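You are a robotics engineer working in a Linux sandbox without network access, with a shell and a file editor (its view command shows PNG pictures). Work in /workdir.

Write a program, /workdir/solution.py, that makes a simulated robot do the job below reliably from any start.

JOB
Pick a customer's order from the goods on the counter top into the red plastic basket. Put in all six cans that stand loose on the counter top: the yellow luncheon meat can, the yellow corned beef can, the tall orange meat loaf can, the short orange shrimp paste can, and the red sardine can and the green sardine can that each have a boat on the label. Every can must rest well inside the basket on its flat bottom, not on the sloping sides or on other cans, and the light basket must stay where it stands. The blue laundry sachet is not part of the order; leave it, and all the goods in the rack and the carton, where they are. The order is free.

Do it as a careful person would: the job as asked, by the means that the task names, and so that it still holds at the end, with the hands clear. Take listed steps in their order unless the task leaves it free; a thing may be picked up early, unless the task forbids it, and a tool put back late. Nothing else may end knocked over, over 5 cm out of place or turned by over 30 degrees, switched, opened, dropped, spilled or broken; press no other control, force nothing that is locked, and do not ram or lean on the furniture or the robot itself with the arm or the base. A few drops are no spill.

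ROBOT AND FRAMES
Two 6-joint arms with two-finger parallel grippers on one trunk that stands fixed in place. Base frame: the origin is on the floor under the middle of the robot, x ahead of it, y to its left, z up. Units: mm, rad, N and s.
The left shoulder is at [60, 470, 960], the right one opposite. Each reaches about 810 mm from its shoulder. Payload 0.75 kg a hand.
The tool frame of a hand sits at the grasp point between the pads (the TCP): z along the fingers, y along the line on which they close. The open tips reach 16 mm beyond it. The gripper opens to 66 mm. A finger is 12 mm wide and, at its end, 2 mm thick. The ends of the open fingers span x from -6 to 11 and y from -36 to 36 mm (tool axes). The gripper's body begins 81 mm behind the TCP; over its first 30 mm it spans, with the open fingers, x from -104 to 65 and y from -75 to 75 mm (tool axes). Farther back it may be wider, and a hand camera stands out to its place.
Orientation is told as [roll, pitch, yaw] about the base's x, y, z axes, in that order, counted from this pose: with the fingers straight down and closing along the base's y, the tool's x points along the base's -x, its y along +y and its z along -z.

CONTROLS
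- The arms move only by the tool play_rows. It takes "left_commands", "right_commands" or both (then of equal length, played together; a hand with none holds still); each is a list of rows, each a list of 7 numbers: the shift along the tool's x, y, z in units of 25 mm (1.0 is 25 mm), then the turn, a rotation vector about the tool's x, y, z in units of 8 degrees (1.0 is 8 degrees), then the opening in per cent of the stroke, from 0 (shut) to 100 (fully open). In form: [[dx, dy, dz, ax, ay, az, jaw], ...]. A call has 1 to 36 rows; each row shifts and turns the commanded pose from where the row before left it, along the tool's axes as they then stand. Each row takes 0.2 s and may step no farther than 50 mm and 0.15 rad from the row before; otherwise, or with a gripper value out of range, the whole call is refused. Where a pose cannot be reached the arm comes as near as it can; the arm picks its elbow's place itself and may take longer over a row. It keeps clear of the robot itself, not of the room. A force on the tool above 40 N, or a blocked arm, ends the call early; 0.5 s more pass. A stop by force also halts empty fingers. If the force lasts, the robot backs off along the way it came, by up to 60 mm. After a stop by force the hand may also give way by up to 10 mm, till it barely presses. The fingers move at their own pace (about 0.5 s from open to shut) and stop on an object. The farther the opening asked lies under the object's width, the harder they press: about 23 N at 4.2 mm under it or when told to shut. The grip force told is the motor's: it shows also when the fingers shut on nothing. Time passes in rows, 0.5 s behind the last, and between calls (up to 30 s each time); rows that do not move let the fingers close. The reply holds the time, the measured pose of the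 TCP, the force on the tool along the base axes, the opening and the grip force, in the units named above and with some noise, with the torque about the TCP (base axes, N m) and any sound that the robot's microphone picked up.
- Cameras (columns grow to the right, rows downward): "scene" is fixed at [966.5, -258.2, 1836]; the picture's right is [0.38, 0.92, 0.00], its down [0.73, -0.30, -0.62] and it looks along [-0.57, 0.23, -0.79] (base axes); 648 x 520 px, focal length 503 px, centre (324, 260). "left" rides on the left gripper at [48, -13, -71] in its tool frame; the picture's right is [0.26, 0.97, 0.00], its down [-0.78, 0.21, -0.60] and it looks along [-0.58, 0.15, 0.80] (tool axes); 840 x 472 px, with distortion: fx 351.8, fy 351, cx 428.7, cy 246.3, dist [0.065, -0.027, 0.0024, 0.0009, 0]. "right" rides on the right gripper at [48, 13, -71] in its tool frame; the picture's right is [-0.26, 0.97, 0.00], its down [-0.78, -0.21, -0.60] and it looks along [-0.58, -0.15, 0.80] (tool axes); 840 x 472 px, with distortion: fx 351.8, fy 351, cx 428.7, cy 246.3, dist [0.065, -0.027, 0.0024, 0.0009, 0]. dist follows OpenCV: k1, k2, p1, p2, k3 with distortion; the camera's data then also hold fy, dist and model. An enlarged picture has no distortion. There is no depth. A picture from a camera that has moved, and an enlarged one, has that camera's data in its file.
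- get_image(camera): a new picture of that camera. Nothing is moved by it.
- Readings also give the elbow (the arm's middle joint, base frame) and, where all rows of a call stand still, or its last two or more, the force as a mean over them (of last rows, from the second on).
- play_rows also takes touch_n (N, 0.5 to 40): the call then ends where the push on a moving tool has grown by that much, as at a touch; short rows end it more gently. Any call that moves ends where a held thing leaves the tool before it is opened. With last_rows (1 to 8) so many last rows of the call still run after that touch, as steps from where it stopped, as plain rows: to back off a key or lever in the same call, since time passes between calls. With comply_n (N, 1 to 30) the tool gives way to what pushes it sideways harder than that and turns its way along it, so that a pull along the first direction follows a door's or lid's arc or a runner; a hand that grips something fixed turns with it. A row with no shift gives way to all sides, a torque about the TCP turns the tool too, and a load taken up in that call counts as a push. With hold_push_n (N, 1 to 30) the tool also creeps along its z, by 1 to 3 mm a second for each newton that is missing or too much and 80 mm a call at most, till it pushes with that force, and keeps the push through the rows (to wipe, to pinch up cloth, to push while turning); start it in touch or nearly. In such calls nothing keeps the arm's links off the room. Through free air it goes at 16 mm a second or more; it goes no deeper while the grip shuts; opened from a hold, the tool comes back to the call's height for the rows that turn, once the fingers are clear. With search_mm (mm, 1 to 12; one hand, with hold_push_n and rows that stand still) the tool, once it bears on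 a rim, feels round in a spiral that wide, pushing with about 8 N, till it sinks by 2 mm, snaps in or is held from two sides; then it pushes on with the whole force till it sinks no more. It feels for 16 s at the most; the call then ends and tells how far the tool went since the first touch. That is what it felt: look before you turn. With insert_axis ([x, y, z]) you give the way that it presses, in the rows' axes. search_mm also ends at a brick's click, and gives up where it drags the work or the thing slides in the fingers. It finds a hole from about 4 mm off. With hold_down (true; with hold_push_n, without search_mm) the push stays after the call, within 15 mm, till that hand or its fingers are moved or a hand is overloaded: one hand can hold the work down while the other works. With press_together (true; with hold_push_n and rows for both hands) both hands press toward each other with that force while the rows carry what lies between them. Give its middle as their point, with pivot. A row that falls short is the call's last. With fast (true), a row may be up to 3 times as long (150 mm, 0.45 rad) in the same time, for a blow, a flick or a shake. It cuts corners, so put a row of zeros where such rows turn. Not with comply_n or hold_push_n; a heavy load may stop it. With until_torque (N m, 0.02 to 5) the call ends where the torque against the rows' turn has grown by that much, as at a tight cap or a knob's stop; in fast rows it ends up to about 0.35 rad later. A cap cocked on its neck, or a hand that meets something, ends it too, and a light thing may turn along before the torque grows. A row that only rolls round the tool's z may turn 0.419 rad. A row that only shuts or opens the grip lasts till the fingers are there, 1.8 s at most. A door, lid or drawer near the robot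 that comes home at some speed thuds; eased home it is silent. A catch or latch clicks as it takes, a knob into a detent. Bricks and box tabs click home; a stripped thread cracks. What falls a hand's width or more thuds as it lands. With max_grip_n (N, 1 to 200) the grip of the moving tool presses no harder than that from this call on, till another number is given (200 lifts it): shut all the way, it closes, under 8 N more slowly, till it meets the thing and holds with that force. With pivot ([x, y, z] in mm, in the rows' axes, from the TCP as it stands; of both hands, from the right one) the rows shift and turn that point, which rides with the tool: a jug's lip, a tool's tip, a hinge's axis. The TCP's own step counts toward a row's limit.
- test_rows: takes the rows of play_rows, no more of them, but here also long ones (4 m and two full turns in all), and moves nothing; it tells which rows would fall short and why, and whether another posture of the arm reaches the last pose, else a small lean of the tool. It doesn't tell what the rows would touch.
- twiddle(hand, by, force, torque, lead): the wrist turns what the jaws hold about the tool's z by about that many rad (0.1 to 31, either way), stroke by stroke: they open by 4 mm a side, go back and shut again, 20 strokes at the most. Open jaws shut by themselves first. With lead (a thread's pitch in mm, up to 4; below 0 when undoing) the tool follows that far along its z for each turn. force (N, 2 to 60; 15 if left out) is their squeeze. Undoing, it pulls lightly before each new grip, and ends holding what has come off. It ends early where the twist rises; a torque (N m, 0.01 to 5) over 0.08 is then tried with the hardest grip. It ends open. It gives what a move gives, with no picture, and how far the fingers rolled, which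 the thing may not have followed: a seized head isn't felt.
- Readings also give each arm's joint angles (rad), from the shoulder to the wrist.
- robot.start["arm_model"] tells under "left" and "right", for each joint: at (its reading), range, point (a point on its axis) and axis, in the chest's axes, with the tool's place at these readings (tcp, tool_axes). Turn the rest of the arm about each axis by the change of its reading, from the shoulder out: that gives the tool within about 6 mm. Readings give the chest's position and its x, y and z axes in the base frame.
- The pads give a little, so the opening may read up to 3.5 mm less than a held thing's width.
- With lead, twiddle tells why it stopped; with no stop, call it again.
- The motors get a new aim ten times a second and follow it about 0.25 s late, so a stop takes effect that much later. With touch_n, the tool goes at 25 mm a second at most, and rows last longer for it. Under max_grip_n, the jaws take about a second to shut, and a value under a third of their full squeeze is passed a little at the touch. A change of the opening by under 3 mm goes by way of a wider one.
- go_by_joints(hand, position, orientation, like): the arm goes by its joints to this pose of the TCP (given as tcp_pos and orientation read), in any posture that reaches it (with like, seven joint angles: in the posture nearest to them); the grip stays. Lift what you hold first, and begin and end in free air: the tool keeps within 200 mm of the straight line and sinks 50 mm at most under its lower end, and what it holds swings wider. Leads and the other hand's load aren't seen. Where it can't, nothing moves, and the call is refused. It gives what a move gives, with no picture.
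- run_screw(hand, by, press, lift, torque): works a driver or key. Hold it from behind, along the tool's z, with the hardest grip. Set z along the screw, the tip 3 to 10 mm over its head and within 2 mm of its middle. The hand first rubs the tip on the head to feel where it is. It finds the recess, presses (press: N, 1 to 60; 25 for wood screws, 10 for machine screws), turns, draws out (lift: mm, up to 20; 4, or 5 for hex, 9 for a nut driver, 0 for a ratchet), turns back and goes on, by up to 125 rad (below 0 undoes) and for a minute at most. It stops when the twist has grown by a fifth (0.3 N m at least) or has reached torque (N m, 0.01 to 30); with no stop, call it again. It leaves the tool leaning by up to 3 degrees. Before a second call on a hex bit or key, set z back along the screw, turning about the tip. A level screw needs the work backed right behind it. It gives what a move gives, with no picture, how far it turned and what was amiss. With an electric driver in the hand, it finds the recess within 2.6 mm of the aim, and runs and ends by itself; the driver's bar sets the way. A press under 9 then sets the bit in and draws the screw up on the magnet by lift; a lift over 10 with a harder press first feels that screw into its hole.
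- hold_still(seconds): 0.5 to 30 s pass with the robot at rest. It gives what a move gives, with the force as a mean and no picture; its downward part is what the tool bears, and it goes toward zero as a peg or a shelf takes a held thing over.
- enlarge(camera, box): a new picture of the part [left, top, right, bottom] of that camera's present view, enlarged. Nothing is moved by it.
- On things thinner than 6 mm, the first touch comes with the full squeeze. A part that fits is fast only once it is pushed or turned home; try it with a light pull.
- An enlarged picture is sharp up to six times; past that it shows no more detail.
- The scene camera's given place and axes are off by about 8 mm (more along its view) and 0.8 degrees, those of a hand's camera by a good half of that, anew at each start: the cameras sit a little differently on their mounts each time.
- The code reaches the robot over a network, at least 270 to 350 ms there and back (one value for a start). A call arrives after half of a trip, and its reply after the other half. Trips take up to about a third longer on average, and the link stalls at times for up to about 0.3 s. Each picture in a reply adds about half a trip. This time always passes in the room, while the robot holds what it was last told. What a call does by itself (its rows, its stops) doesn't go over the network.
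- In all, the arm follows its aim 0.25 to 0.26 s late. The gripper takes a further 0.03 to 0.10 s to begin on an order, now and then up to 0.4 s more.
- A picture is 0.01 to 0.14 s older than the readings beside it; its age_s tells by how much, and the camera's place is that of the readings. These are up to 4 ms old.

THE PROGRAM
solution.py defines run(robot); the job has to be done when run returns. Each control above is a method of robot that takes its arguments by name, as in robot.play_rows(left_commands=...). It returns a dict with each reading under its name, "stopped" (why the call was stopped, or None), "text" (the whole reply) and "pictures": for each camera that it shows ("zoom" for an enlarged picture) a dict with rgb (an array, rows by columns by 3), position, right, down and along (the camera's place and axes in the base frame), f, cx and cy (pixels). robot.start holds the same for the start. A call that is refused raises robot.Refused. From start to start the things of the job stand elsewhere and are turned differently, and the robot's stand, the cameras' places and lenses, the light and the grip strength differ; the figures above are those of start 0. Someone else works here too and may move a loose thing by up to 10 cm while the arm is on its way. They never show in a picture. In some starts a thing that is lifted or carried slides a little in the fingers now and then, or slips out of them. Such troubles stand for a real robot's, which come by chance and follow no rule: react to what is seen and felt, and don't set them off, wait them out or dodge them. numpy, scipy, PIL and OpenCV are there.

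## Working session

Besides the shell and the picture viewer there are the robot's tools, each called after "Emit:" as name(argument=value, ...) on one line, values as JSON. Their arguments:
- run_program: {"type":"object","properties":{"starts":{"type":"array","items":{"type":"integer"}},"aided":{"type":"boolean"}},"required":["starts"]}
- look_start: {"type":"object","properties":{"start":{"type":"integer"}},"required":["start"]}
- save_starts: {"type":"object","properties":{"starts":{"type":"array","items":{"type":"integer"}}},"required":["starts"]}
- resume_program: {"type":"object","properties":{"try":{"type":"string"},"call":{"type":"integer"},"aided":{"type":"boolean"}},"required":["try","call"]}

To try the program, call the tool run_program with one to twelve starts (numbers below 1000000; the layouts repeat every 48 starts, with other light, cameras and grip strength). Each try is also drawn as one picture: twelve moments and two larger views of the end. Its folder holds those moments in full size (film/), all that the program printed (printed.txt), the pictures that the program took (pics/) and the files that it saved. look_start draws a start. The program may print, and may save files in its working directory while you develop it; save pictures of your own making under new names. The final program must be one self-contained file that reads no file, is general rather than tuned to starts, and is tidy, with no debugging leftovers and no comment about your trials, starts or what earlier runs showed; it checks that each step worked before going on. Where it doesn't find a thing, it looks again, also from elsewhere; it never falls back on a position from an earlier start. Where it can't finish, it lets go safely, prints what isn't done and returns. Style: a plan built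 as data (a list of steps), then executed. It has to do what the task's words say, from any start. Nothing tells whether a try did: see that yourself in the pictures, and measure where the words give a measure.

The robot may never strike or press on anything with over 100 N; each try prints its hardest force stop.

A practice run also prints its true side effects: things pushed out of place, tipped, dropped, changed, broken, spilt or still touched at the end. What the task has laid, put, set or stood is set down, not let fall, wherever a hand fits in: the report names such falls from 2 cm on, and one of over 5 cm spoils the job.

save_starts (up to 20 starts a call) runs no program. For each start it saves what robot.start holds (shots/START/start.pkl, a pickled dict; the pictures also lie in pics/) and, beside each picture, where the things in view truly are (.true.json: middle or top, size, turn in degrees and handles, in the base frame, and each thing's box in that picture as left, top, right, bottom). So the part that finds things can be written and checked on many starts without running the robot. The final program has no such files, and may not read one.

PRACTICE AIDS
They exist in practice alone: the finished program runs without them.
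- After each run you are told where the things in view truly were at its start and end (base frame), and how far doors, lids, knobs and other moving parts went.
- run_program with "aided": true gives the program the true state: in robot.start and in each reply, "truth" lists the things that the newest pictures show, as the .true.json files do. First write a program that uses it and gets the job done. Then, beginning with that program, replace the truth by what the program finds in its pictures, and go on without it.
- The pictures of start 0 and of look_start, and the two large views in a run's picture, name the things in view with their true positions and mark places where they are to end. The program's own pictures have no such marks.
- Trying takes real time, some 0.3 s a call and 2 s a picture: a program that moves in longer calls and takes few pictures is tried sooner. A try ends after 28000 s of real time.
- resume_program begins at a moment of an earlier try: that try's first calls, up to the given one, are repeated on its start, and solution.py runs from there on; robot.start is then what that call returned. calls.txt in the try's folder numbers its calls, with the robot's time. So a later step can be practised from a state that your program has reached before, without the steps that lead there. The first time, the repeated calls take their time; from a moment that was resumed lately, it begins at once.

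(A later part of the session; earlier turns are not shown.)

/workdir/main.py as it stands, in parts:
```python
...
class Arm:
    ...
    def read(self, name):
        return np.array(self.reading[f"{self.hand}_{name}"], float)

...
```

```bash
cd /workdir && rm inject.on; grep -v "^PLAN\|look_at" runs/029_start9623/notes.txt | cut -c1-250 | awk '/MOVE.*orange/{p=1} p' | head -70; cat showlog.py
```

```text
MOVE 341 t809 right orange[346, -463] [ 0. 10.  0.] -> orange[376, -181]P [40. 10.  0.] depth 14.0 0.0  
   loc 343 d11 clear 0.62 moved [-6.9  7.4 -3. ] lid-tcp [  61.9    5.9 -103. ] err [-1.8  1.6  2.5] ('seen-true', array([-1.9, -7.7, -3.3]))
   loc 348 d7 clear 0.59 moved [-0.7 -1.9  1.9] lid-tcp [  1.9  -1.7 -28.2] err [-0.5 -0.7  2.3] ('seen-true', array([-2.3, -9.5, -1.4]))
   loc 350 d4 clear 0.70 moved [-0.4  1.4  1.1] lid-tcp [-0.3  0.2 15. ] err [-0.7  0.4  2.4] ('seen-true', array([-2.7, -8.4, -0.3]))
   shut 351 w 52.6 F [ 1.2 -1.4 11.6]
   STOP 352 stopped in row 7 (right hand): the held thing left the tool; the commanded pose is now the measured one []
   SOUND 352 ['heard: thud, thud']
!! 353 Trouble: the can slipped out of the fingers.
   open 353 place [ 336.3 -464.3 1038.5] err [-0.  -0.  -0.1] F [-0.8 -0.7  4.4]
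SURVEY 409 t997 cpu383 yellow[440, -174]P e7; red[517, 194] e1; yellow[451, -115]P e6; green[375, -342] e9; short[452, -41]P e5 | scores [0.96, 0.92, 0.87, 0.7, 0.64]
MOVE 409 t997 left red[517, 194] [-30.  28.   0.] -> red[388, -58]P [-40.  28.   0.] depth 14.0 0.0  
   loc 411 d11 clear 0.71 moved [ 4.1 -3.8 -2.3] lid-tcp [  91.9   -1.1 -100.3] err [-1.4  0.7  0.5] ('seen-true', array([ 8.5,  1.7, -2.5]))
   loc 416 d7 clear 0.72 moved [-0.4  2.6  3.7] lid-tcp [  5.2   1.9 -27.6] err [-0.7  1.3  1. ] ('seen-true', array([8.2, 4.4, 1.1]))
   loc 418 d4 clear 0.77 moved [-0.4  0.5 -0.4] lid-tcp [-1.3  2.4 14.2] err [-1.3 -0.8  0.3] ('seen-true', array([7.9, 4.8, 0.7]))
   shut 419 w 52.5 F [-2.5  0.9  5.5]
   STOP 420 stopped in row 7 (left hand): the held thing left the tool; the commanded pose is now the measured one []
!! 421 Trouble: the can slipped out of the fingers.
   open 421 place [ 527.1  197.1 1040.2] err [ 0.3  0.2 -2.4] F [-2.   0.6  2.4]
SURVEY 429 t1035 cpu404 yellow[440, -174]P e7; red[527, 212] e1; yellow[450, -115]P e6; green[375, -342] e9; short[452, -41]P e5 | scores [0.96, 0.89, 0.86, 0.71, 0.64]
MOVE 429 t1035 left red[527, 212] [-20.  28.   0.] -> red[388, -58]P [-40.  28.   0.] depth 14.0 0.0  
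   loc 431 d11 clear 0.68 moved [ 3.8 -2.9 -0.1] lid-tcp [ 91.4   1.7 -97.4] err [-2.7 -1.3 -0.2] ('seen-true', array([ 8.7,  1.8, -0.4]))
   loc 436 d7 clear 0.76 moved [-0.5  2.1  1.2] lid-tcp [  5.8   2.4 -29.3] err [-0.1  0.8  0.4] ('seen-true', array([8. , 4.2, 0.8]))
   loc 438 d4 clear 0.78 moved [-0.2  0.4  0.5] lid-tcp [-0.2  2.8 15.2] err [-1.2 -1.4 -0.3] ('seen-true', array([7.9, 4.5, 1.3]))
   shut 439 w 52.9 F [-1.2 -0.2  5.7]
   load 441 clear 0.77 foot moved [-0.6  0.2 -1.1] axis [ 0.4 -0.   0. ]  err [-0.4  0.   0.7] w 52.9 ('true-read', array([-9.9, -4. , -0.9]), 'tilt', 1)
   load 443 clear 0.84 foot moved [-0.2  0.3 -0.9] axis [ 0.1 -0.2  0. ]  err [-0.2  3.  -0.8] w 52.9 ('true-read', array([-13.8,  -0.5,  -2.4]), 'tilt', 6)
   load 448 clear 0.27 foot moved [3.  3.3 4.4] axis [-1.6 -2.9 -0.5]  err [-2.1 -0.  -2.5] w 52.9 ('true-read', array([-9.4, -4.3, -2.1]), 'tilt', 1)
   open 449 place [393.6 -52.6 924.7] err [-1.5 -0.1  5.2] F [ 15.  -28.2   7.1]
SURVEY 460 t1113 cpu440 yellow[440, -174]P e7; red[386, -63]P e8; yellow[450, -114]P e5; green[375, -342] e9; short[452, -41]P e5 | scores [0.96, 0.95, 0.86, 0.7, 0.64]
MOVE 460 t1113 right green[375, -342] [20. 10.  0.] -> green[376, -184]P [50. 10.  0.] depth 14.0 0.0  
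   loc 462 d11 clear 0.68 moved [-3.4  4.7 -1.5] lid-tcp [  86.1    4.6 -101.5] err [-2.8 -0.   2.5] ('seen-true', array([-1.1, -6.8, -1.8]))
   loc 466 d7 clear 0.61 moved [ 2.  -0.9  0.2] lid-tcp [  3.5  -1.8 -32.5] err [-1.4 -0.9  1.9] ('seen-true', array([ 0.4, -6.9, -1.5]))
   loc 468 d4 clear 0.71 moved [-2.6 -0.6  2.1] lid-tcp [-3.1 -1.5 16. ] err [-1.3  0.9  1.9] ('seen-true', array([-1.5, -8. ,  0.6]))
   shut 469 w 52.8 F [-1.4 -1.2  3.4]
   load 471 clear 0.71 foot moved [ 0.7 -0.4 -0.2] axis [-0.2  0.4  0. ]  err [-0.7  0.1 -0.6] w 52.8 ('true-read', array([ 1.4,  8.4, -0.6]), 'tilt', 0)
   load 473 clear 0.85 foot moved [ 0.4 -0.1 -0.1] axis [-0.1  0.4  0. ]  err [ 1.  -0.5  0.9] w 52.8 ('true-read', array([-1.5,  8.7, -0.8]), 'tilt', 0)
   load 478 clear 0.59 foot moved [ 0.9 -0.1 -6.2] axis [ 2.   0.7 -0. ]  err [-1.7 -0.   3.2] w 52.8 ('true-read', array([-0.5,  8.9, -3. ]), 'tilt', 0)
   open 479 place [ 373.4 -188.5  924.4] err [ 0.3  2.6 10.6] F [ 3.5  4.9 21. ]
SURVEY 533 t1310 cpu497 yellow[440, -174]P e7; red[387, -62]P e7; green[376, -190]P e10; yellow[450, -113]P e5; short[452, -41]P e5 | scores [0.91, 0.88, 0.85, 0.82, 0.64]
END t1310 calls 533 cpu 497 [('short', 14.2, 0, 923.0), ('yellow', 7.8, 0, 923.0), ('green', 11.1, 0, 923.0), ('red', 15.9, 0, 923.0), ('yellow', 28.3, 0, 923.0), ('orange', -450.5, 90, -11.0)]
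!! 533 Not done: the orange can was not found.
import sys,pickle,numpy as np
np.set_printoptions(suppress=True,precision=1,linewidth=200)
L=pickle.load(open(sys.argv[1]+'/log.pkl','rb')); a,b=int(sys.argv[2]),int(sys.argv[3]); name=sys.argv[4] if len(sys.argv)>4 else None
for e in L:
    if a<=e['n']<=b:
        if e['call']=='play_rows':
            h='left' if 'left_commands' in e['args'] else 'right'; r=e['reply']; rows=np.array(e['args'][h+'_commands'])
            print(e['n'],r['time'],h[0],len(rows),'rows',(rows[:,:3].sum(0)*25),'jaw %.0f'%rows[-1,6],{k:v for k,v in e['args'].items() if 'comm' not in k} or '',r[h+'_tcp_pos'],np.degrees(r[h+'_orientation']),'F',r[h+'_contact_force'],r[h+'_grip_width'],(r['stopped'] or '')[:90])
        else:
            t=e['things'].get(name); print(e['n'],e['call'],e['tag'],t and (t['centre'],t['tilt']))
```

```bash
cd /workdir && python - <<'E'
import glob,re
n=0
for f in sorted(glob.glob('runs/02[1-9]*/notes.txt')):
    N=open(f).read().split('\n'); n+=1
    for i,l in enumerate(N):
        if 'slipped' in l:
            j=max(k for k in range(i) if N[k].startswith('MOVE')); loads=sum(x.startswith('   load') for x in N[j:i])
            kind=N[j].split()[4]; op=next((x for x in N[i:] if x.startswith('   open')),'')
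            sv=next((x for x in N[i:] if x.startswith('SURVEY')),''); k=re.match(r'[a-z]+',kind).group(0)
            print(f[5:-10],'stage',loads,' '.join(N[j].split()[3:6]),op[op.find('place'):op.find('err')],'=>',re.findall(k+r'\[[^;|]*',sv))
print(n,'runs')
E
```

```text
022_start19 stage 1 right short[582, -250] place [ 591.   -66.5 1017. ]  => ['short[612, -56] lying 83! e4 TILT90 ']
022_start21 stage 0 right short[568, -251] place [ 578.  -248.2 1039.4]  => ['short[573, -250] e5']
023_start24 stage 0 right green[324, -311] place [ 327.2 -308.  1038.2]  => []
023_start24 stage 0 right orange[433, -315] place [ 433.7 -310.3 1040.2]  => ['orange[413, -251] lying 110? e4 TILT90 ']
023_start25 stage 0 right orange[436, -260] place [ 440.9 -264.4 1037.6]  => ['orange[391, -190] lying 124! e5 TILT90 ']
023_start26 stage 0 left orange[395, -80] place [ 402.   -71.  1027.5]  => ['orange[393, -77] e2']
023_start31 stage 0 right short[646, -147] place [ 643.9 -142.  1045. ]  => ['short[611, -93] lying 113? e1 TILT90 ']
023_start31 stage 0 right orange[497, -210] place [ 496.7 -205.9 1039.6]  => ['orange[517, -244] lying 299! e4 TILT90 ']
024_start28 stage 0 left yellow[375, 456] place [ 363.3  466.8 1040. ]  => ['yellow[370, 371] e4', 'yellow[367, 443] e4']
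024_start35 stage 0 right green[330, -113] place [ 326.9 -109.9 1039.9]  => ['green[270, -86] lying 155! e3 TILT90 ']
025_start28 stage 0 right short[680, -73] place [ 656.3 -101.1 1035.7]  => ['short[691, -54] lying 237! e6 TILT90']
025_start28 stage 0 left yellow[371, 372] place [ 373.7  365.2 1039.7]  => ['yellow[375, 464] e5', 'yellow[418, 310] lying 305! e6 TILT90']
025_start28 stage 0 left yellow[446, -113] place [ 443.5 -120.2 1051.5]  => ['yellow[376, 464] e5', 'yellow[473, -153] lying 280! e6 TILT90 ']
025_start28 stage 0 right green[386, -245] place [ 391.6 -240.7 1035.5]  => ['green[385, -242] e5 ']
025_start32 stage 0 right short[569, -324] place [ 570.4 -310.9 1043.6]  => ['short[617, -310] e7 ']
025_start32 stage 0 left yellow[411, 190] place [ 417.2  191.7 1029.1]  => ['yellow[484, -43]P e2', 'yellow[414, 189] e3']
026_start49 stage 0 left yellow[362, 468] place [ 364.8  465.9 1040. ]  => ['yellow[556, 600] e6', 'yellow[362, 468] e6']
026_start74 stage 0 right short[608, -145] place [ 608.  -147.2 1034.8]  => ['short[603, -136] e13 ']
027_start56 stage 0 right green[430, -266] place [ 439.7 -265.9 1025.8]  => ['green[433, -264] e7']
028_start123465 stage 0 right short[538, -226] place [ 539.6 -214.5 1037.8]  => ['short[540, -239] e5 ']
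028_start123465 stage 0 left short[395, -140] place [ 392.2 -141.5 1032.4]  => ['short[412, -163] e7 ']
028_start31028 stage 0 left yellow[519, 171] place [ 521.8  160.7 1043.7]  => ['yellow[518, 170] e5', 'yellow[410, 362] e7']
029_start4822 stage 0 left short[395, -95] place [ 404.7  -92.3 1036.6]  => ['short[416, -128] e4']
029_start9623 stage 0 right yellow[363, 140] place [ 370.1  137.1 1051.3]  => ['yellow[440, -174]P e7', 'yellow[390, 198] lying 61! e4 TILT90']
029_start9623 stage 0 right orange[346, -463] place [ 336.3 -464.3 1038.5]  => []
029_start9623 stage 0 left red[517, 194] place [ 527.1  197.1 1040.2]  => ['red[527, 212] e1']
54 runs
```

```bash
cd /workdir && ls && ls src && cat build.sh && wc -l src/*.py main.py && cat src/p5_job.py
```

```text
__pycache__
aid.py
build.sh
dev.py
exp1.py
exp2.py
kin.py
lib.py
main.py
mont.py
mot.py
pics
runs
shots
showlog.py
solution.py
src
src_021
src_025
src_027
src_old
start0
t
t1.py
t2.py
t3.py
t4.py
tplan.py
use.sh
v
vis.py
p0_head.py
p1_geom.py
p2a_plan.py
p2b_awkward.py
p3a_view.py
p3b_find.py
p3c_eyes.py
p4_arm.py
p5_job.py
cd /workdir; cat src/p*.py > main.py
   164 src/p0_head.py
   211 src/p1_geom.py
   217 src/p2a_plan.py
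   123 src/p2b_awkward.py
   226 src/p3a_view.py
   249 src/p3b_find.py
   114 src/p3c_eyes.py
   197 src/p4_arm.py
   260 src/p5_job.py
  1761 main.py
  3522 total
# ---------------------------------------------------------------- the job

LOOKOUTS = grid((380, 600), (50, 300, -200, 550, -450))
MOST_MOVES = 24


class Picker:
    def __init__(self, robot):
        self.rng = np.random.default_rng(0)
        self.arms = {hand: Arm(robot, hand) for hand in HANDS}
        self.eyes = Eyes(robot, self.arms, self.rng)
        self.scene = None
        self.phantoms = []          # cans that the scene camera seemed to show and a hand did not find
        self.lost = 0               # how many cans a whole look round did not find

    def look_at(self, xy, hand=None):
        """A hand's view of a place from high up; the hand is parked again."""
        arm = self.arms[hand or min(HANDS, key=lambda hand: length(xy - SHOULDER[hand][:2]))]
        try:
            arm.overlook(at_height(xy, RIM_Z), LOOK_Z)
            if self.scene and length(xy - self.scene.basket[:2]) < 1:
                return self.eyes.calibrate(arm, self.scene.basket)
            return self.eyes.level_view(arm)[0]
        finally:
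            arm.park()

    def find_fixtures(self):
        """Finds the basket, the carton and the sachet, and matches both hands to the scene camera."""
        self.scene, view = None, self.eyes.scene_view()
        pose = find_basket(view, 12, self.rng)
        if pose is not None:
            self.eyes.shift[2] -= pose[3]
            view.position[2] -= pose[3]
        for xy in LOOKOUTS:
            if pose is None:
                pose = find_basket(self.look_at(xy), 5, self.rng)
        if pose is None:
            raise Trouble("the basket was not found")
        self.scene = Scene(pose[:3], [])
        views = [view] + [self.look_at(pose[:2], hand) for hand in HANDS]
        self.eyes.check_unmoved(self.scene, sharp=True)
        common = np.mean(list(self.eyes.drift.values()), 0)
        for place in (self.eyes.shift, *(view.position for view in views)):
            place += common
        self.eyes.drift = {hand: drift - common for hand, drift in self.eyes.drift.items()}
        self.scene = Scene(pose[:3] + common, [], find_carton(views, self.rng), find_sachet(view))

    def search(self, view, sightings, phantoms=()):
        """Adds what a view shows of the cans that have not been seen for sure."""
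        for finder in (packed_cans, known_cans, standing_cans, lying_cans):
            sure = choose(sightings, SURE)
            kinds = set(lacking(old.can for old in sure))
            for new in finder(view, self.scene, kinds, self.rng) if kinds else ():
                if not any(new.clashes(old) for old in sure) and all(length(new.can.lid - can.lid) > 20 for can in phantoms):
                    new.score += 0.08 * len({id(old.view) for old in sightings if old.bears_out(new)})
                    sightings.append(new)

    def leads(self, sightings):
        """Places worth a closer look, the likeliest first.

        The whole counter is looked over when a can goes missing, and again when all others are packed.
        """
        sure, seen = choose(sightings, SURE), choose(sightings, SEEN)
        kinds = lacking(old.can for old in sure)
        cans = [can for can in self.scene.cans + self.phantoms if can.kind in kinds
                and all(length(can.xy - old.can.xy) > CAN_R for old in sure)]
        cans += [new.can for new in choose(sightings, GLIMPSED)[len(sure):]]
        places = [self.scene.basket[:2] if can.in_basket else can.xy for can in cans]
        given_up = 0 if all(old.can.packed for old in seen) else self.lost
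        return places + [self.scene.basket[:2], *LOOKOUTS] * (len(seen) + given_up < len(ORDER))

    def survey(self):
        """Brings the scene up to date. Where the scene camera leaves doubt, the hands look too."""
        view, sightings, visited = self.eyes.scene_view(), [], []
        before, self.scene = self.scene, self.eyes.follow_basket(view, self.scene, 5)
        for hand in HANDS if self.scene is not before else ():
            with suppress(Trouble):
                self.look_at(self.scene.basket[:2], hand)
        self.search(view, sightings, self.phantoms)
        while len(visited) < 16:
            places = [xy for xy in self.leads(sightings) if all(length(xy - old) > 45 for old in visited)]
            if not places:
                break
            visited.append(places[0])
            with suppress(Trouble):
                self.search(self.look_at(places[0]), sightings)
        cans = [new.can for new in choose(sightings, SEEN)]
        self.scene, self.lost = replace(self.scene, cans=cans), len(lacking(cans))
        if self.scene.bounds is None:
            self.scene.bounds = known_counter(self.scene)

    def approach(self, arm, move):
        """Sets the open fingers round a can, guided by the hand's camera.

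        Returns the can's foot and axis, and how far it seemed to shift sideways as the hand took up its pose.
        """
        can, drift = self.scene.nearest(move.can), self.eyes.drift[arm.hand]
        arm.overlook(can.middle + drift + UP * (can.top - can.middle[2]) / 2, PARK_Z - 15)
        lid, axis = can.lid + drift, can.axis
        with suppress(NotThere):        # from here the basket or a flap may hide it
            lid, axis = self.eyes.locate(arm, can, lid, axis, 11, least=0.5)
        first = lid
        self.eyes.check_unmoved(self.scene)

        def pose(standoff):
            angles = move.pick + (0 if can.upright else wrap(np.arctan2(axis[1], axis[0]) - move.can.lying), 0, 0)
            fingers = tool_axes(*angles)[:, 2]
            back = -fingers if move.slanting else unit(2 * UP - fingers)
            return lid - move.depth * axis + (move.shy + standoff) * back, angles

        entry, angles = pose(90 if move.slanting else 70)
        arm.go(at_height(entry[:2], max(entry[2], arm.clear_z(angles))), angles, speed=120)
        if entry[2] < arm.aim[2] - 3:
            arm.go(entry, speed=80)
        standoffs, stage = (56, 27, 0) if move.slanting else (45, 0), 0
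        for attempt in range(10):
            standoff = standoffs[stage]
            with suppress(Stopped):
                arm.creep(*pose(standoff))
            lid, axis = self.eyes.locate(arm, can, lid, axis, 4 if attempt else 7)
            miss = pose(standoff)[0] - arm.place
            aside, ease = abs(dot(miss, arm.axes[:, 1])), 0.25 * attempt
            if standoff and aside < 2.5 + ease and length(miss) < 9:
                stage += 1
            elif not standoff and aside < 3.5 + ease / 2 and length(miss) < 5.5 + ease:
                return lid - can.height * axis, axis, dot(lid - first, sideways(arm.hand, lid))
            elif aside > 9 or length(miss) > 15:
                stage = 0
        raise Trouble(f"the fingers could not be set round the {can.kind} can")

    def take(self, arm, move, foot, axis):
        arm.grip(0)
        if not arm.holds() or arm.read("grip_width") < 2 * CAN_R - 4:
            arm.grip(STROKE)
            raise Trouble(f"the fingers missed the {move.can.kind} can")
        arm.bear(foot, axis)
        if not move.drawn:
            arm.rise(arm.clear_z(arm.wish))
            self.eyes.follow_load(arm, move.can)

    def target(self, move, foot, shift):
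        """The goal of a can's foot in the arm's readings. A hand that keeps its tilt keeps most of its error."""
        if move.drawn:
            return foot + move.goal.foot - move.can.foot
        kept = 0 if move.slanting or abs(shift) > 14 else 0.75 * shift
        return move.goal.foot + self.eyes.drift[move.hand] + kept * sideways(move.hand, move.goal.xy)

    def carry(self, arm, move, foot):
        """Takes the held can over the place for its foot, with its axis as it is to be there."""
        if move.drawn:
            arm.creep(at_height(foot[:2], arm.aim[2]), speed=30)
            return
        axes = tool_axes(*move.place)
        angles = tool_angles(turning(axes @ arm.load_axis, move.goal.axis) @ axes)
        z = max(arm.clear_z(arm.wish), arm.clear_z(angles))
        arm.rise(z)
        arm.go(at_height(foot[:2], z), angles, speed=110)
        self.eyes.follow_load(arm, move.can)

    def lower(self, arm, move, foot):
        """Sets the held can down and opens; returns the can as it then stands."""
        goal = move.goal
        if not move.drawn:
            if not all(arm.sink(foot + height * UP) for height in ((96, 66, 16) if goal.in_basket else (16,))):
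                raise Trouble(f"the {goal.kind} can landed on something")
            self.eyes.follow_load(arm, goal)
            if dot(arm.axes @ arm.load_axis, goal.axis) < 0.96:
                raise Trouble(f"the {goal.kind} can has turned in the fingers")
        if not arm.sink(foot - (2 if move.drawn else 6) * UP, speed=25):
            raise Trouble(f"the {goal.kind} can did not come down")
        standing = replace(goal, xy=goal.xy + (arm.place - foot)[:2])
        arm.grip(RELEASE if goal.in_basket else STROKE)
        return standing

    def withdraw(self, arm, move):
        """Takes the open hand back the way it came, and parks it."""
        if move.slanting and arm.tcp[2] < arm.clear_z(arm.wish) - 10:
            with suppress(Stopped):
                arm.go(arm.aim - 80 * arm.axes[:, 2], speed=60)
        persist(arm.rise, arm.clear_z(arm.wish) + 10)
        arm.opening = STROKE
        arm.park()

    def put_back(self, arm, move, foot):
        """Sets down a can that cannot go to its goal: where it came from, on a free spot, or right below."""
        rest = self.scene.swapping(move.can)
        scene = self.eyes.follow_basket(self.eyes.scene_view(sharp=False), rest, 14)
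        spots = sorted(open_spots(scene, 8), key=lambda xy: length(xy - move.can.xy))
        goals = [replace(move.can, xy=xy, in_basket=False) for xy in spots[:2]]
        if scene is rest or depth_inside(scene.basket, RIM_AXES, move.can.xy) < -2 * CAN_R:
            goals.insert(0, move.can)
        for goal in (goal for goal in goals if arm.holds() and not move.drawn):
            back, place = replace(move, goal=goal, place=move.pick), foot + goal.foot - move.can.foot
            with suppress(Trouble):
                self.carry(arm, back, place)
                return self.lower(arm, back, place)
        with suppress(Trouble):
            if arm.holds():
                arm.sink(at_height(arm.aim[:2], foot[2]), speed=25)
        return None

    def carry_out(self, move):
        """Does one move of the plan and notes where its can then is; tells whether it went as planned."""
        arm, can, foot, done = self.arms[move.hand], self.scene.nearest(move.can), None, False
        try:
            foot, axis, shift = self.approach(arm, move)
            self.take(arm, move, foot, axis)
            target = self.target(move, foot, shift)
            self.carry(arm, move, target)
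            self.eyes.check_unmoved(self.scene.swapping(can))
            can, done = self.lower(arm, move, target), True
        except Trouble as trouble:
            print(f"Trouble: {trouble}.")
            if isinstance(trouble, NotThere):
                self.phantoms.append(can)
            if arm.opening or arm.holds():
                where, angles = (move.can, move.pick) if arm.opening else (move.goal, move.place)
                self.scene.snags += ((arm.hand, (where.lid - move.depth * where.axis)[:2], tool_axes(*angles)),)
            if arm.holds():
                can = self.put_back(arm, move, foot) or can
            if not arm.opening:
                can = replace(can, xy=arm.place[:2], in_basket=False)
                arm.grip(STROKE)
        self.scene = self.scene.swapping(move.can, can)
        self.withdraw(arm, move)
        return done

    def work(self):
        for arm in self.arms.values():
            arm.park()
        persist(self.find_fixtures)
        self.survey()
        plan, foreseen = [], None
        for _ in range(MOST_MOVES):
            if not plan or not self.scene.matches(foreseen):
                plan, foreseen = make_plan(self.scene, self.rng), self.scene
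            if not plan:
                break
            move = plan.pop(0)
            if self.carry_out(move):
                foreseen = foreseen.swapping(move.can, move.goal)
            else:
                plan = []
            self.survey()

    def report(self):
        cans = self.scene.cans if self.scene else []
        for kind in lacking(cans):
            print(f"Not done: the {kind} can was not found.")
        for can in (can for can in cans if not can.packed):
            print(f"Not done: the {can.kind} can could not be stood in the basket.")


def run(robot):
    picker = Picker(robot)
    try:
        picker.work()
    except Trouble as trouble:
        print(f"Given up: {trouble}.")
    picker.report()
```

```bash
cd /workdir && cp -r src src_029 && sed -i 's/^MOST_MOVES = 24/MOST_MOVES = 30/; s/    except Trouble as trouble:\n        print(f"Given up/XX/' src/p5_job.py && cat src/p0_head.py src/p1_geom.py
```

```text
"""Picks the six loose cans from the counter top into the red basket.

The counter is surveyed in pictures, a list of moves is planned from a model of
the arms and hands, and the moves are carried out one by one under the eye of
the hand cameras. The counter is surveyed again after every move; where it is
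not as the plan expects, the rest is planned anew from what is seen.
"""
from collections import Counter
from contextlib import suppress
from dataclasses import dataclass, replace
from functools import lru_cache, partial
from itertools import product

import cv2
import numpy as np
from scipy.spatial import cKDTree
from scipy.spatial.transform import Rotation

# Sizes, in mm.
COUNTER_Z = 920.0
CAN_R = 27.0
TALL, SHORT = 87.5, 54.0
FLOOR_Z = COUNTER_Z + 3.0           # the basket's flat bottom
FLOOR_AXES = (123.0, 91.0)
RIM_AXES = (134.3, 99.5)
RIM_R = 3.5
RIM_Z = COUNTER_Z + 86.0
HANDLE_AXES = (133.0, 95.0)         # the handle lies folded on one half of the rim
HANDLE_Z = RIM_Z + 8.0
CARTON_HALF = (95.0, 125.0)
CARTON_Z = COUNTER_Z + 103.0
SIDE_FLAP, FRONT_FLAP = 95.0, 36.0  # how far they stand out

SHOULDER = {"left": np.array([60.0, 470.0, 960.0]), "right": np.array([60.0, -470.0, 960.0])}
HANDS = tuple(SHOULDER)
ARM = 605.8                         # shoulder to wrist, stretched
REACH = 594.0                       # as far as it is stretched here
HAND = 200.0                        # wrist to TCP
STROKE = 66.0
GRIP_DEPTH = 14.0                   # of the TCP under the lid
CAMERA = np.array([48, 0, -71])     # in the tool frame
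PARK_Z, LOOK_Z = 1120.0, 1165.0     # of the TCP
UP = np.array([0.0, 0.0, 1.0])

ORDER = ("yellow", "yellow", "orange", "short", "red", "green")


@dataclass(eq=False)
class Can:
    """A can on the counter or in the basket; if it lies, `lying` is the heading from foot to lid."""
    kind: str
    xy: np.ndarray
    in_basket: bool = False
    lying: float = None
    packed: bool = False            # set down on the basket's flat bottom
    ends_known: bool = False        # the pull tab has shown which end is the lid

    @property
    def upright(self):
        return self.lying is None

    @property
    def colour(self):
        return "orange" if self.kind == "short" else self.kind

    @property
    def height(self):
        return SHORT if self.kind == "short" else TALL

    @property
    def ground(self):
        return FLOOR_Z if self.in_basket else COUNTER_Z

    @property
    def top(self):
        return self.ground + (self.height if self.upright else 2 * CAN_R)

    @property
    def middle(self):
        return at_height(self.xy, (self.ground + self.top) / 2)

    @property
    def axis(self):
        return UP if self.upright else at_height(heading(self.lying), 0)

    @property
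    def lid(self):
        return self.middle + self.axis * self.height / 2

    @property
    def foot(self):
        return self.middle - self.axis * self.height / 2


@dataclass
class Scene:
    """What stands on the counter. The basket is (x, y, yaw); `bounds` outlines known counter.

    `snags` holds the hand, its place and its axes wherever a move has gone wrong.
    """
    basket: np.ndarray
    cans: list
    carton: np.ndarray = None
    sachet: np.ndarray = None
    bounds: np.ndarray = None
    snags: tuple = ()

    def nearest(self, can):
        return min(self.cans, key=lambda other: length(other.xy - can.xy))

    def swapping(self, can, *others):
        """The scene without a can, or with another in its stead."""
        gone = self.nearest(can)
        return replace(self, cans=[other for other in self.cans if other is not gone] + list(others))

    def matches(self, other):
        return (len(self.cans) == len(other.cans) and (self.basket == other.basket).all()
                and all(length(other.nearest(can).lid - can.lid) < 5 for can in self.cans))


def lacking(cans):
    """The kinds in the order that some cans do not make up."""
    return list((Counter(ORDER) - Counter(can.kind for can in cans)).elements())


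@dataclass
class Move:
    """One step of the plan: a hand takes a can and sets it down as `goal`.

    `pick` and `place` are the hand's yaw, tilt and roll. The TCP goes `depth` under the lid and
    stays `shy` of the can's axis. The hand comes from above, or, if `slanting`, along its fingers.
    A can that is `drawn` stays on the counter all the way.
    """
    hand: str
    can: Can
    pick: np.ndarray
    goal: Can
    place: np.ndarray
    depth: float = GRIP_DEPTH
    shy: float = 0.0
    slanting: bool = False
    drawn: bool = False


class Trouble(Exception):
    """A step did not go as planned."""


class Stopped(Trouble):
    """An arm did not get to the end of a move."""


class NotThere(Trouble):
    """A thing is not where it was taken to be."""


def persist(action, *arguments):
    """Does something, with two more tries where it runs into trouble."""
    for _ in range(2):
        with suppress(Trouble):
            return action(*arguments)
    return action(*arguments)


# ---------------------------------------------------------------- geometry

def heading(yaw):
    return np.stack([np.cos(yaw), np.sin(yaw)], -1)


def turned(xy, yaw):
    x, y, c, s = xy[..., 0], xy[..., 1], np.cos(yaw), np.sin(yaw)
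    return np.stack([c * x - s * y, s * x + c * y], -1)


def at_height(xy, z):
    xy = np.asarray(xy, float)
    return np.concatenate([xy, np.broadcast_to(z, xy.shape[:-1])[..., None]], -1)


def length(v):
    return np.linalg.norm(v, axis=-1)


def unit(v):
    return v / np.maximum(length(v), 1e-9)[..., None]


def dot(a, b):
    return (a * b).sum(-1)


def wrap(angle):
    return (angle + np.pi) % (2 * np.pi) - np.pi


def rotation(vector):
    return Rotation.from_rotvec(vector).as_matrix()


def turning(a, b):
    """The least rotation that takes one direction to another."""
    return rotation(unit(np.cross(a, b)) * np.arccos(np.clip(dot(a, b), -1, 1))[..., None])


def grid(*ranges):
    """All combinations of some ranges, one to a row."""
    return np.stack(np.meshgrid(*ranges, indexing="ij"), -1).reshape(-1, len(ranges)).astype(float)


def line(a, b, count):
    share = np.linspace(0, 1, count)[:, None]
    return np.asarray(a)[..., None, :] * (1 - share) + np.asarray(b)[..., None, :] * share


def oval(pose, axes, count):
    """Points round an oval at (x, y) or (x, y, yaw)."""
    ring = heading(np.linspace(0, 2 * np.pi, count, endpoint=False)) * axes
    return pose[..., None, :2] + turned(ring, pose[..., 2:3].sum(-1, keepdims=True))


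def depth_inside(pose, axes, xy):
    """How far points lie inside an oval (negative outside)."""
    local = turned(xy - pose[:2], -pose[2]) / axes
    return np.sign(1 - length(local)) * cKDTree(oval(pose, axes, 180)).query(xy)[0]


def tool_axes(yaw, tilt, roll=0.0):
    """The fingers lean by `tilt` from straight down toward `yaw`; without roll they close level."""
    angles = np.stack(np.broadcast_arrays(roll, -tilt, yaw), -1)
    matrices = Rotation.from_euler("xyz", angles.reshape(-1, 3)).as_matrix()
    return matrices.reshape(angles.shape + (3,)) * (-1, 1, -1)


def tool_angles(axes):
    return Rotation.from_matrix(axes * (-1, 1, -1)).as_euler("xyz")[..., ::-1] * (1, -1, 1)


def bearing(hand, xy):
    offset = xy[..., :2] - SHOULDER[hand][:2]
    return np.arctan2(offset[..., 1], offset[..., 0])


def sideways(hand, xy):
    """The level direction in which an arm swings past a place."""
    return at_height(heading(bearing(hand, xy) + np.pi / 2), 0)


def posture(hand, tcp, axes):
    """The elbow's and the wrist's place from the shoulder, and the level axis that the arm bends about."""
    wrist = tcp - HAND * axes[..., 2] - SHOULDER[hand]
    side = unit(np.cross(UP, wrist))
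    sag = np.sqrt(np.maximum(ARM ** 2 - dot(wrist, wrist), 0))[..., None]
    return (wrist + sag * np.cross(unit(wrist), side)) / 2, wrist, side


def wrist_axes(hand, tcp, axes):
    """The axes of the three wrist joints in a pose, one to a row."""
    elbow, wrist, _ = posture(hand, tcp, axes)
    return unit(np.array([wrist - elbow, np.cross(wrist - elbow, axes[:, 2]), axes[:, 2]]))


def flexed(hand, tcp, axes, angles):
    """The pose with the wrist joints turned further by some angles."""
    turn = np.linalg.multi_dot(rotation(wrist_axes(hand, tcp, axes) * angles[:, None]))
    return tcp + HAND * (turn @ axes - axes)[:, 2], turn @ axes


def stretch(hand, tcp, axes):
    """Shoulder-to-wrist distance of a pose; beyond reach where a wrist joint would be cramped."""
    elbow, wrist, side = posture(hand, tcp, axes)
    forearm = unit(wrist - elbow)
    bend, hinge = dot(forearm, axes[..., 2]), unit(np.cross(forearm, axes[..., 2]))
    good = ((length(wrist[..., :2]) > 110) & (bend < 0.96) & (bend > -0.53)
            & (dot(hinge, side) > -0.2) & (dot(hinge, axes[..., 1]) > -0.85))
    return np.where(good, length(wrist), 2 * ARM)


@lru_cache(None)
def hand_points(opening, spacing):
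    """Points on the skin of a hand, in its tool frame."""
    boxes = [((-55, -75, -110), (25, 75, -81)),         # body
             ((40, -27, -90), (65, 27, -66)),           # camera, of either hand
             ((-104, -25, -140), (-55, 25, -88)),       # block on the far side
             ((-35, -35, -235), (35, 35, -110))]        # wrist
    for z, side in product(np.arange(16, -81, -spacing), (-1, 1)):
        grown = min((16 - z) / 66, 1)
        boxes.append(((-6 - 18 * grown, side * opening / 2, z),
                      (11 + 16 * grown, side * (opening / 2 + 2.5 + 22 * grown), z)))
    skins = []
    for low, high in boxes:
        points = grid(*(np.linspace(a, b, int(np.ceil(abs(b - a) / spacing)) + 1) for a, b in zip(low, high)))
        skins.append(points[((points == low) | (points == high)).any(1)])
    return np.vstack(skins)


GAP_CELL, GAP_HALF = 2.0, 120


@lru_cache(None)
def underside(tilt, opening):
    """Height of a hand's underside over the TCP, as a map seen from above."""
    points = hand_points(opening, 1.4) @ tool_axes(0, tilt).T
    cell = np.clip(np.rint(points[:, :2] / GAP_CELL).astype(int) + GAP_HALF, 0, 2 * GAP_HALF)
    heights = np.full((2 * GAP_HALF + 1,) * 2, 1e3)
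    np.minimum.at(heights, tuple(cell.T), points[:, 2])
    return heights


@lru_cache(None)
def gap_table(tilt, opening, radius, rise):
    """Gap between a hand and a post whose top is `rise` over the TCP, by the post's place.

    Parts far from the TCP count as larger, since the hand's lean is not known well.
    """
    heights = underside(tilt, opening)
    table = np.full(heights.shape, 60.0, np.float32)
    for above in range(-24, 41, 2):
        solid = (heights <= rise + above).astype(np.uint8)
        if solid.any():
            outside, inside = (cv2.distanceTransform(m, cv2.DIST_L2, 5) for m in (1 - solid, solid))
            aside = (outside - np.maximum(inside - 1, 0)) * GAP_CELL - radius
            table = np.minimum(table, corner_gap(aside, above))
    far = length(np.moveaxis(np.indices(table.shape), 0, -1) - GAP_HALF) * GAP_CELL
    return table - (0.05 * np.maximum(far - radius - 40, 0)).astype(np.float32)


def corner_gap(a, b):
    """Distance from a solid's corner, given the distances from its two faces."""
    return np.hypot(np.maximum(a, 0), np.maximum(b, 0)) + np.minimum(np.maximum(a, b), 0)


def hand_gap(xy, z, yaw, tilt, opening, posts, radius, top):
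    """Smallest gap between a hand that comes down to (xy, z) and a set of like posts."""
    table = gap_table(float(tilt), opening, radius, round(top - z))
    local = turned((posts - xy[..., None, :]).astype(np.float32), np.float32(-yaw))
    cell = np.clip(np.rint(local / GAP_CELL).astype(int) + GAP_HALF, 0, 2 * GAP_HALF)
    return table[cell[..., 0], cell[..., 1]].min(-1)


def carton_posts(carton):
    """The outline of the carton with its open flaps, seen from above."""
    x, y = CARTON_HALF
    half = np.array([(x, y + SIDE_FLAP), (-x, y + SIDE_FLAP), (-x, y), (-x - FRONT_FLAP, y)])
    corners = np.vstack([half, half[::-1] * (1, -1)])
    return carton + np.vstack([np.linspace(a, b, int(length(b - a) / 8) + 2) for a, b in zip(corners, corners[1:])])


def carton_gap(carton, points):
    """Distance of points from the carton: its box with the hanging front flap, and its side flaps.

    These are about level, and give a little to a push from below.
    """
    (x, y), (dx, dy, z) = CARTON_HALF, np.moveaxis(points - at_height(carton, CARTON_Z), -1, 0)
    box = corner_gap(corner_gap(abs(dx + FRONT_FLAP / 2) - x - FRONT_FLAP / 2, abs(dy) - y), z)
    flaps = corner_gap(corner_gap(abs(dx) - x, abs(dy) - y - SIDE_FLAP), abs(z - 4) - 8)
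    return np.minimum(box, flaps)


def clearance(scene, points):
    """Distance of points from the basket, the carton and the cans."""
    z = points[..., 2]
    axes = np.add(FLOOR_AXES, np.clip((z[..., None] - FLOOR_Z) / (RIM_Z - FLOOR_Z), 0, 1) * np.subtract(RIM_AXES, FLOOR_AXES))
    local = turned(points[..., :2] - scene.basket[:2], -scene.basket[2]) / axes
    wall = (length(local) - 1) / np.maximum(length(unit(local) / axes), 1e-3)
    gap = corner_gap(abs(wall) - RIM_R, z - HANDLE_Z)
    if scene.carton is not None:
        gap = np.minimum(gap, carton_gap(scene.carton, points))
    for can in scene.cans:
        along = dot(points - can.middle, can.axis)
        across = length(points - can.middle - along[..., None] * can.axis)
        gap = np.minimum(gap, corner_gap(across - CAN_R, abs(along) - can.height / 2))
    return gap
```

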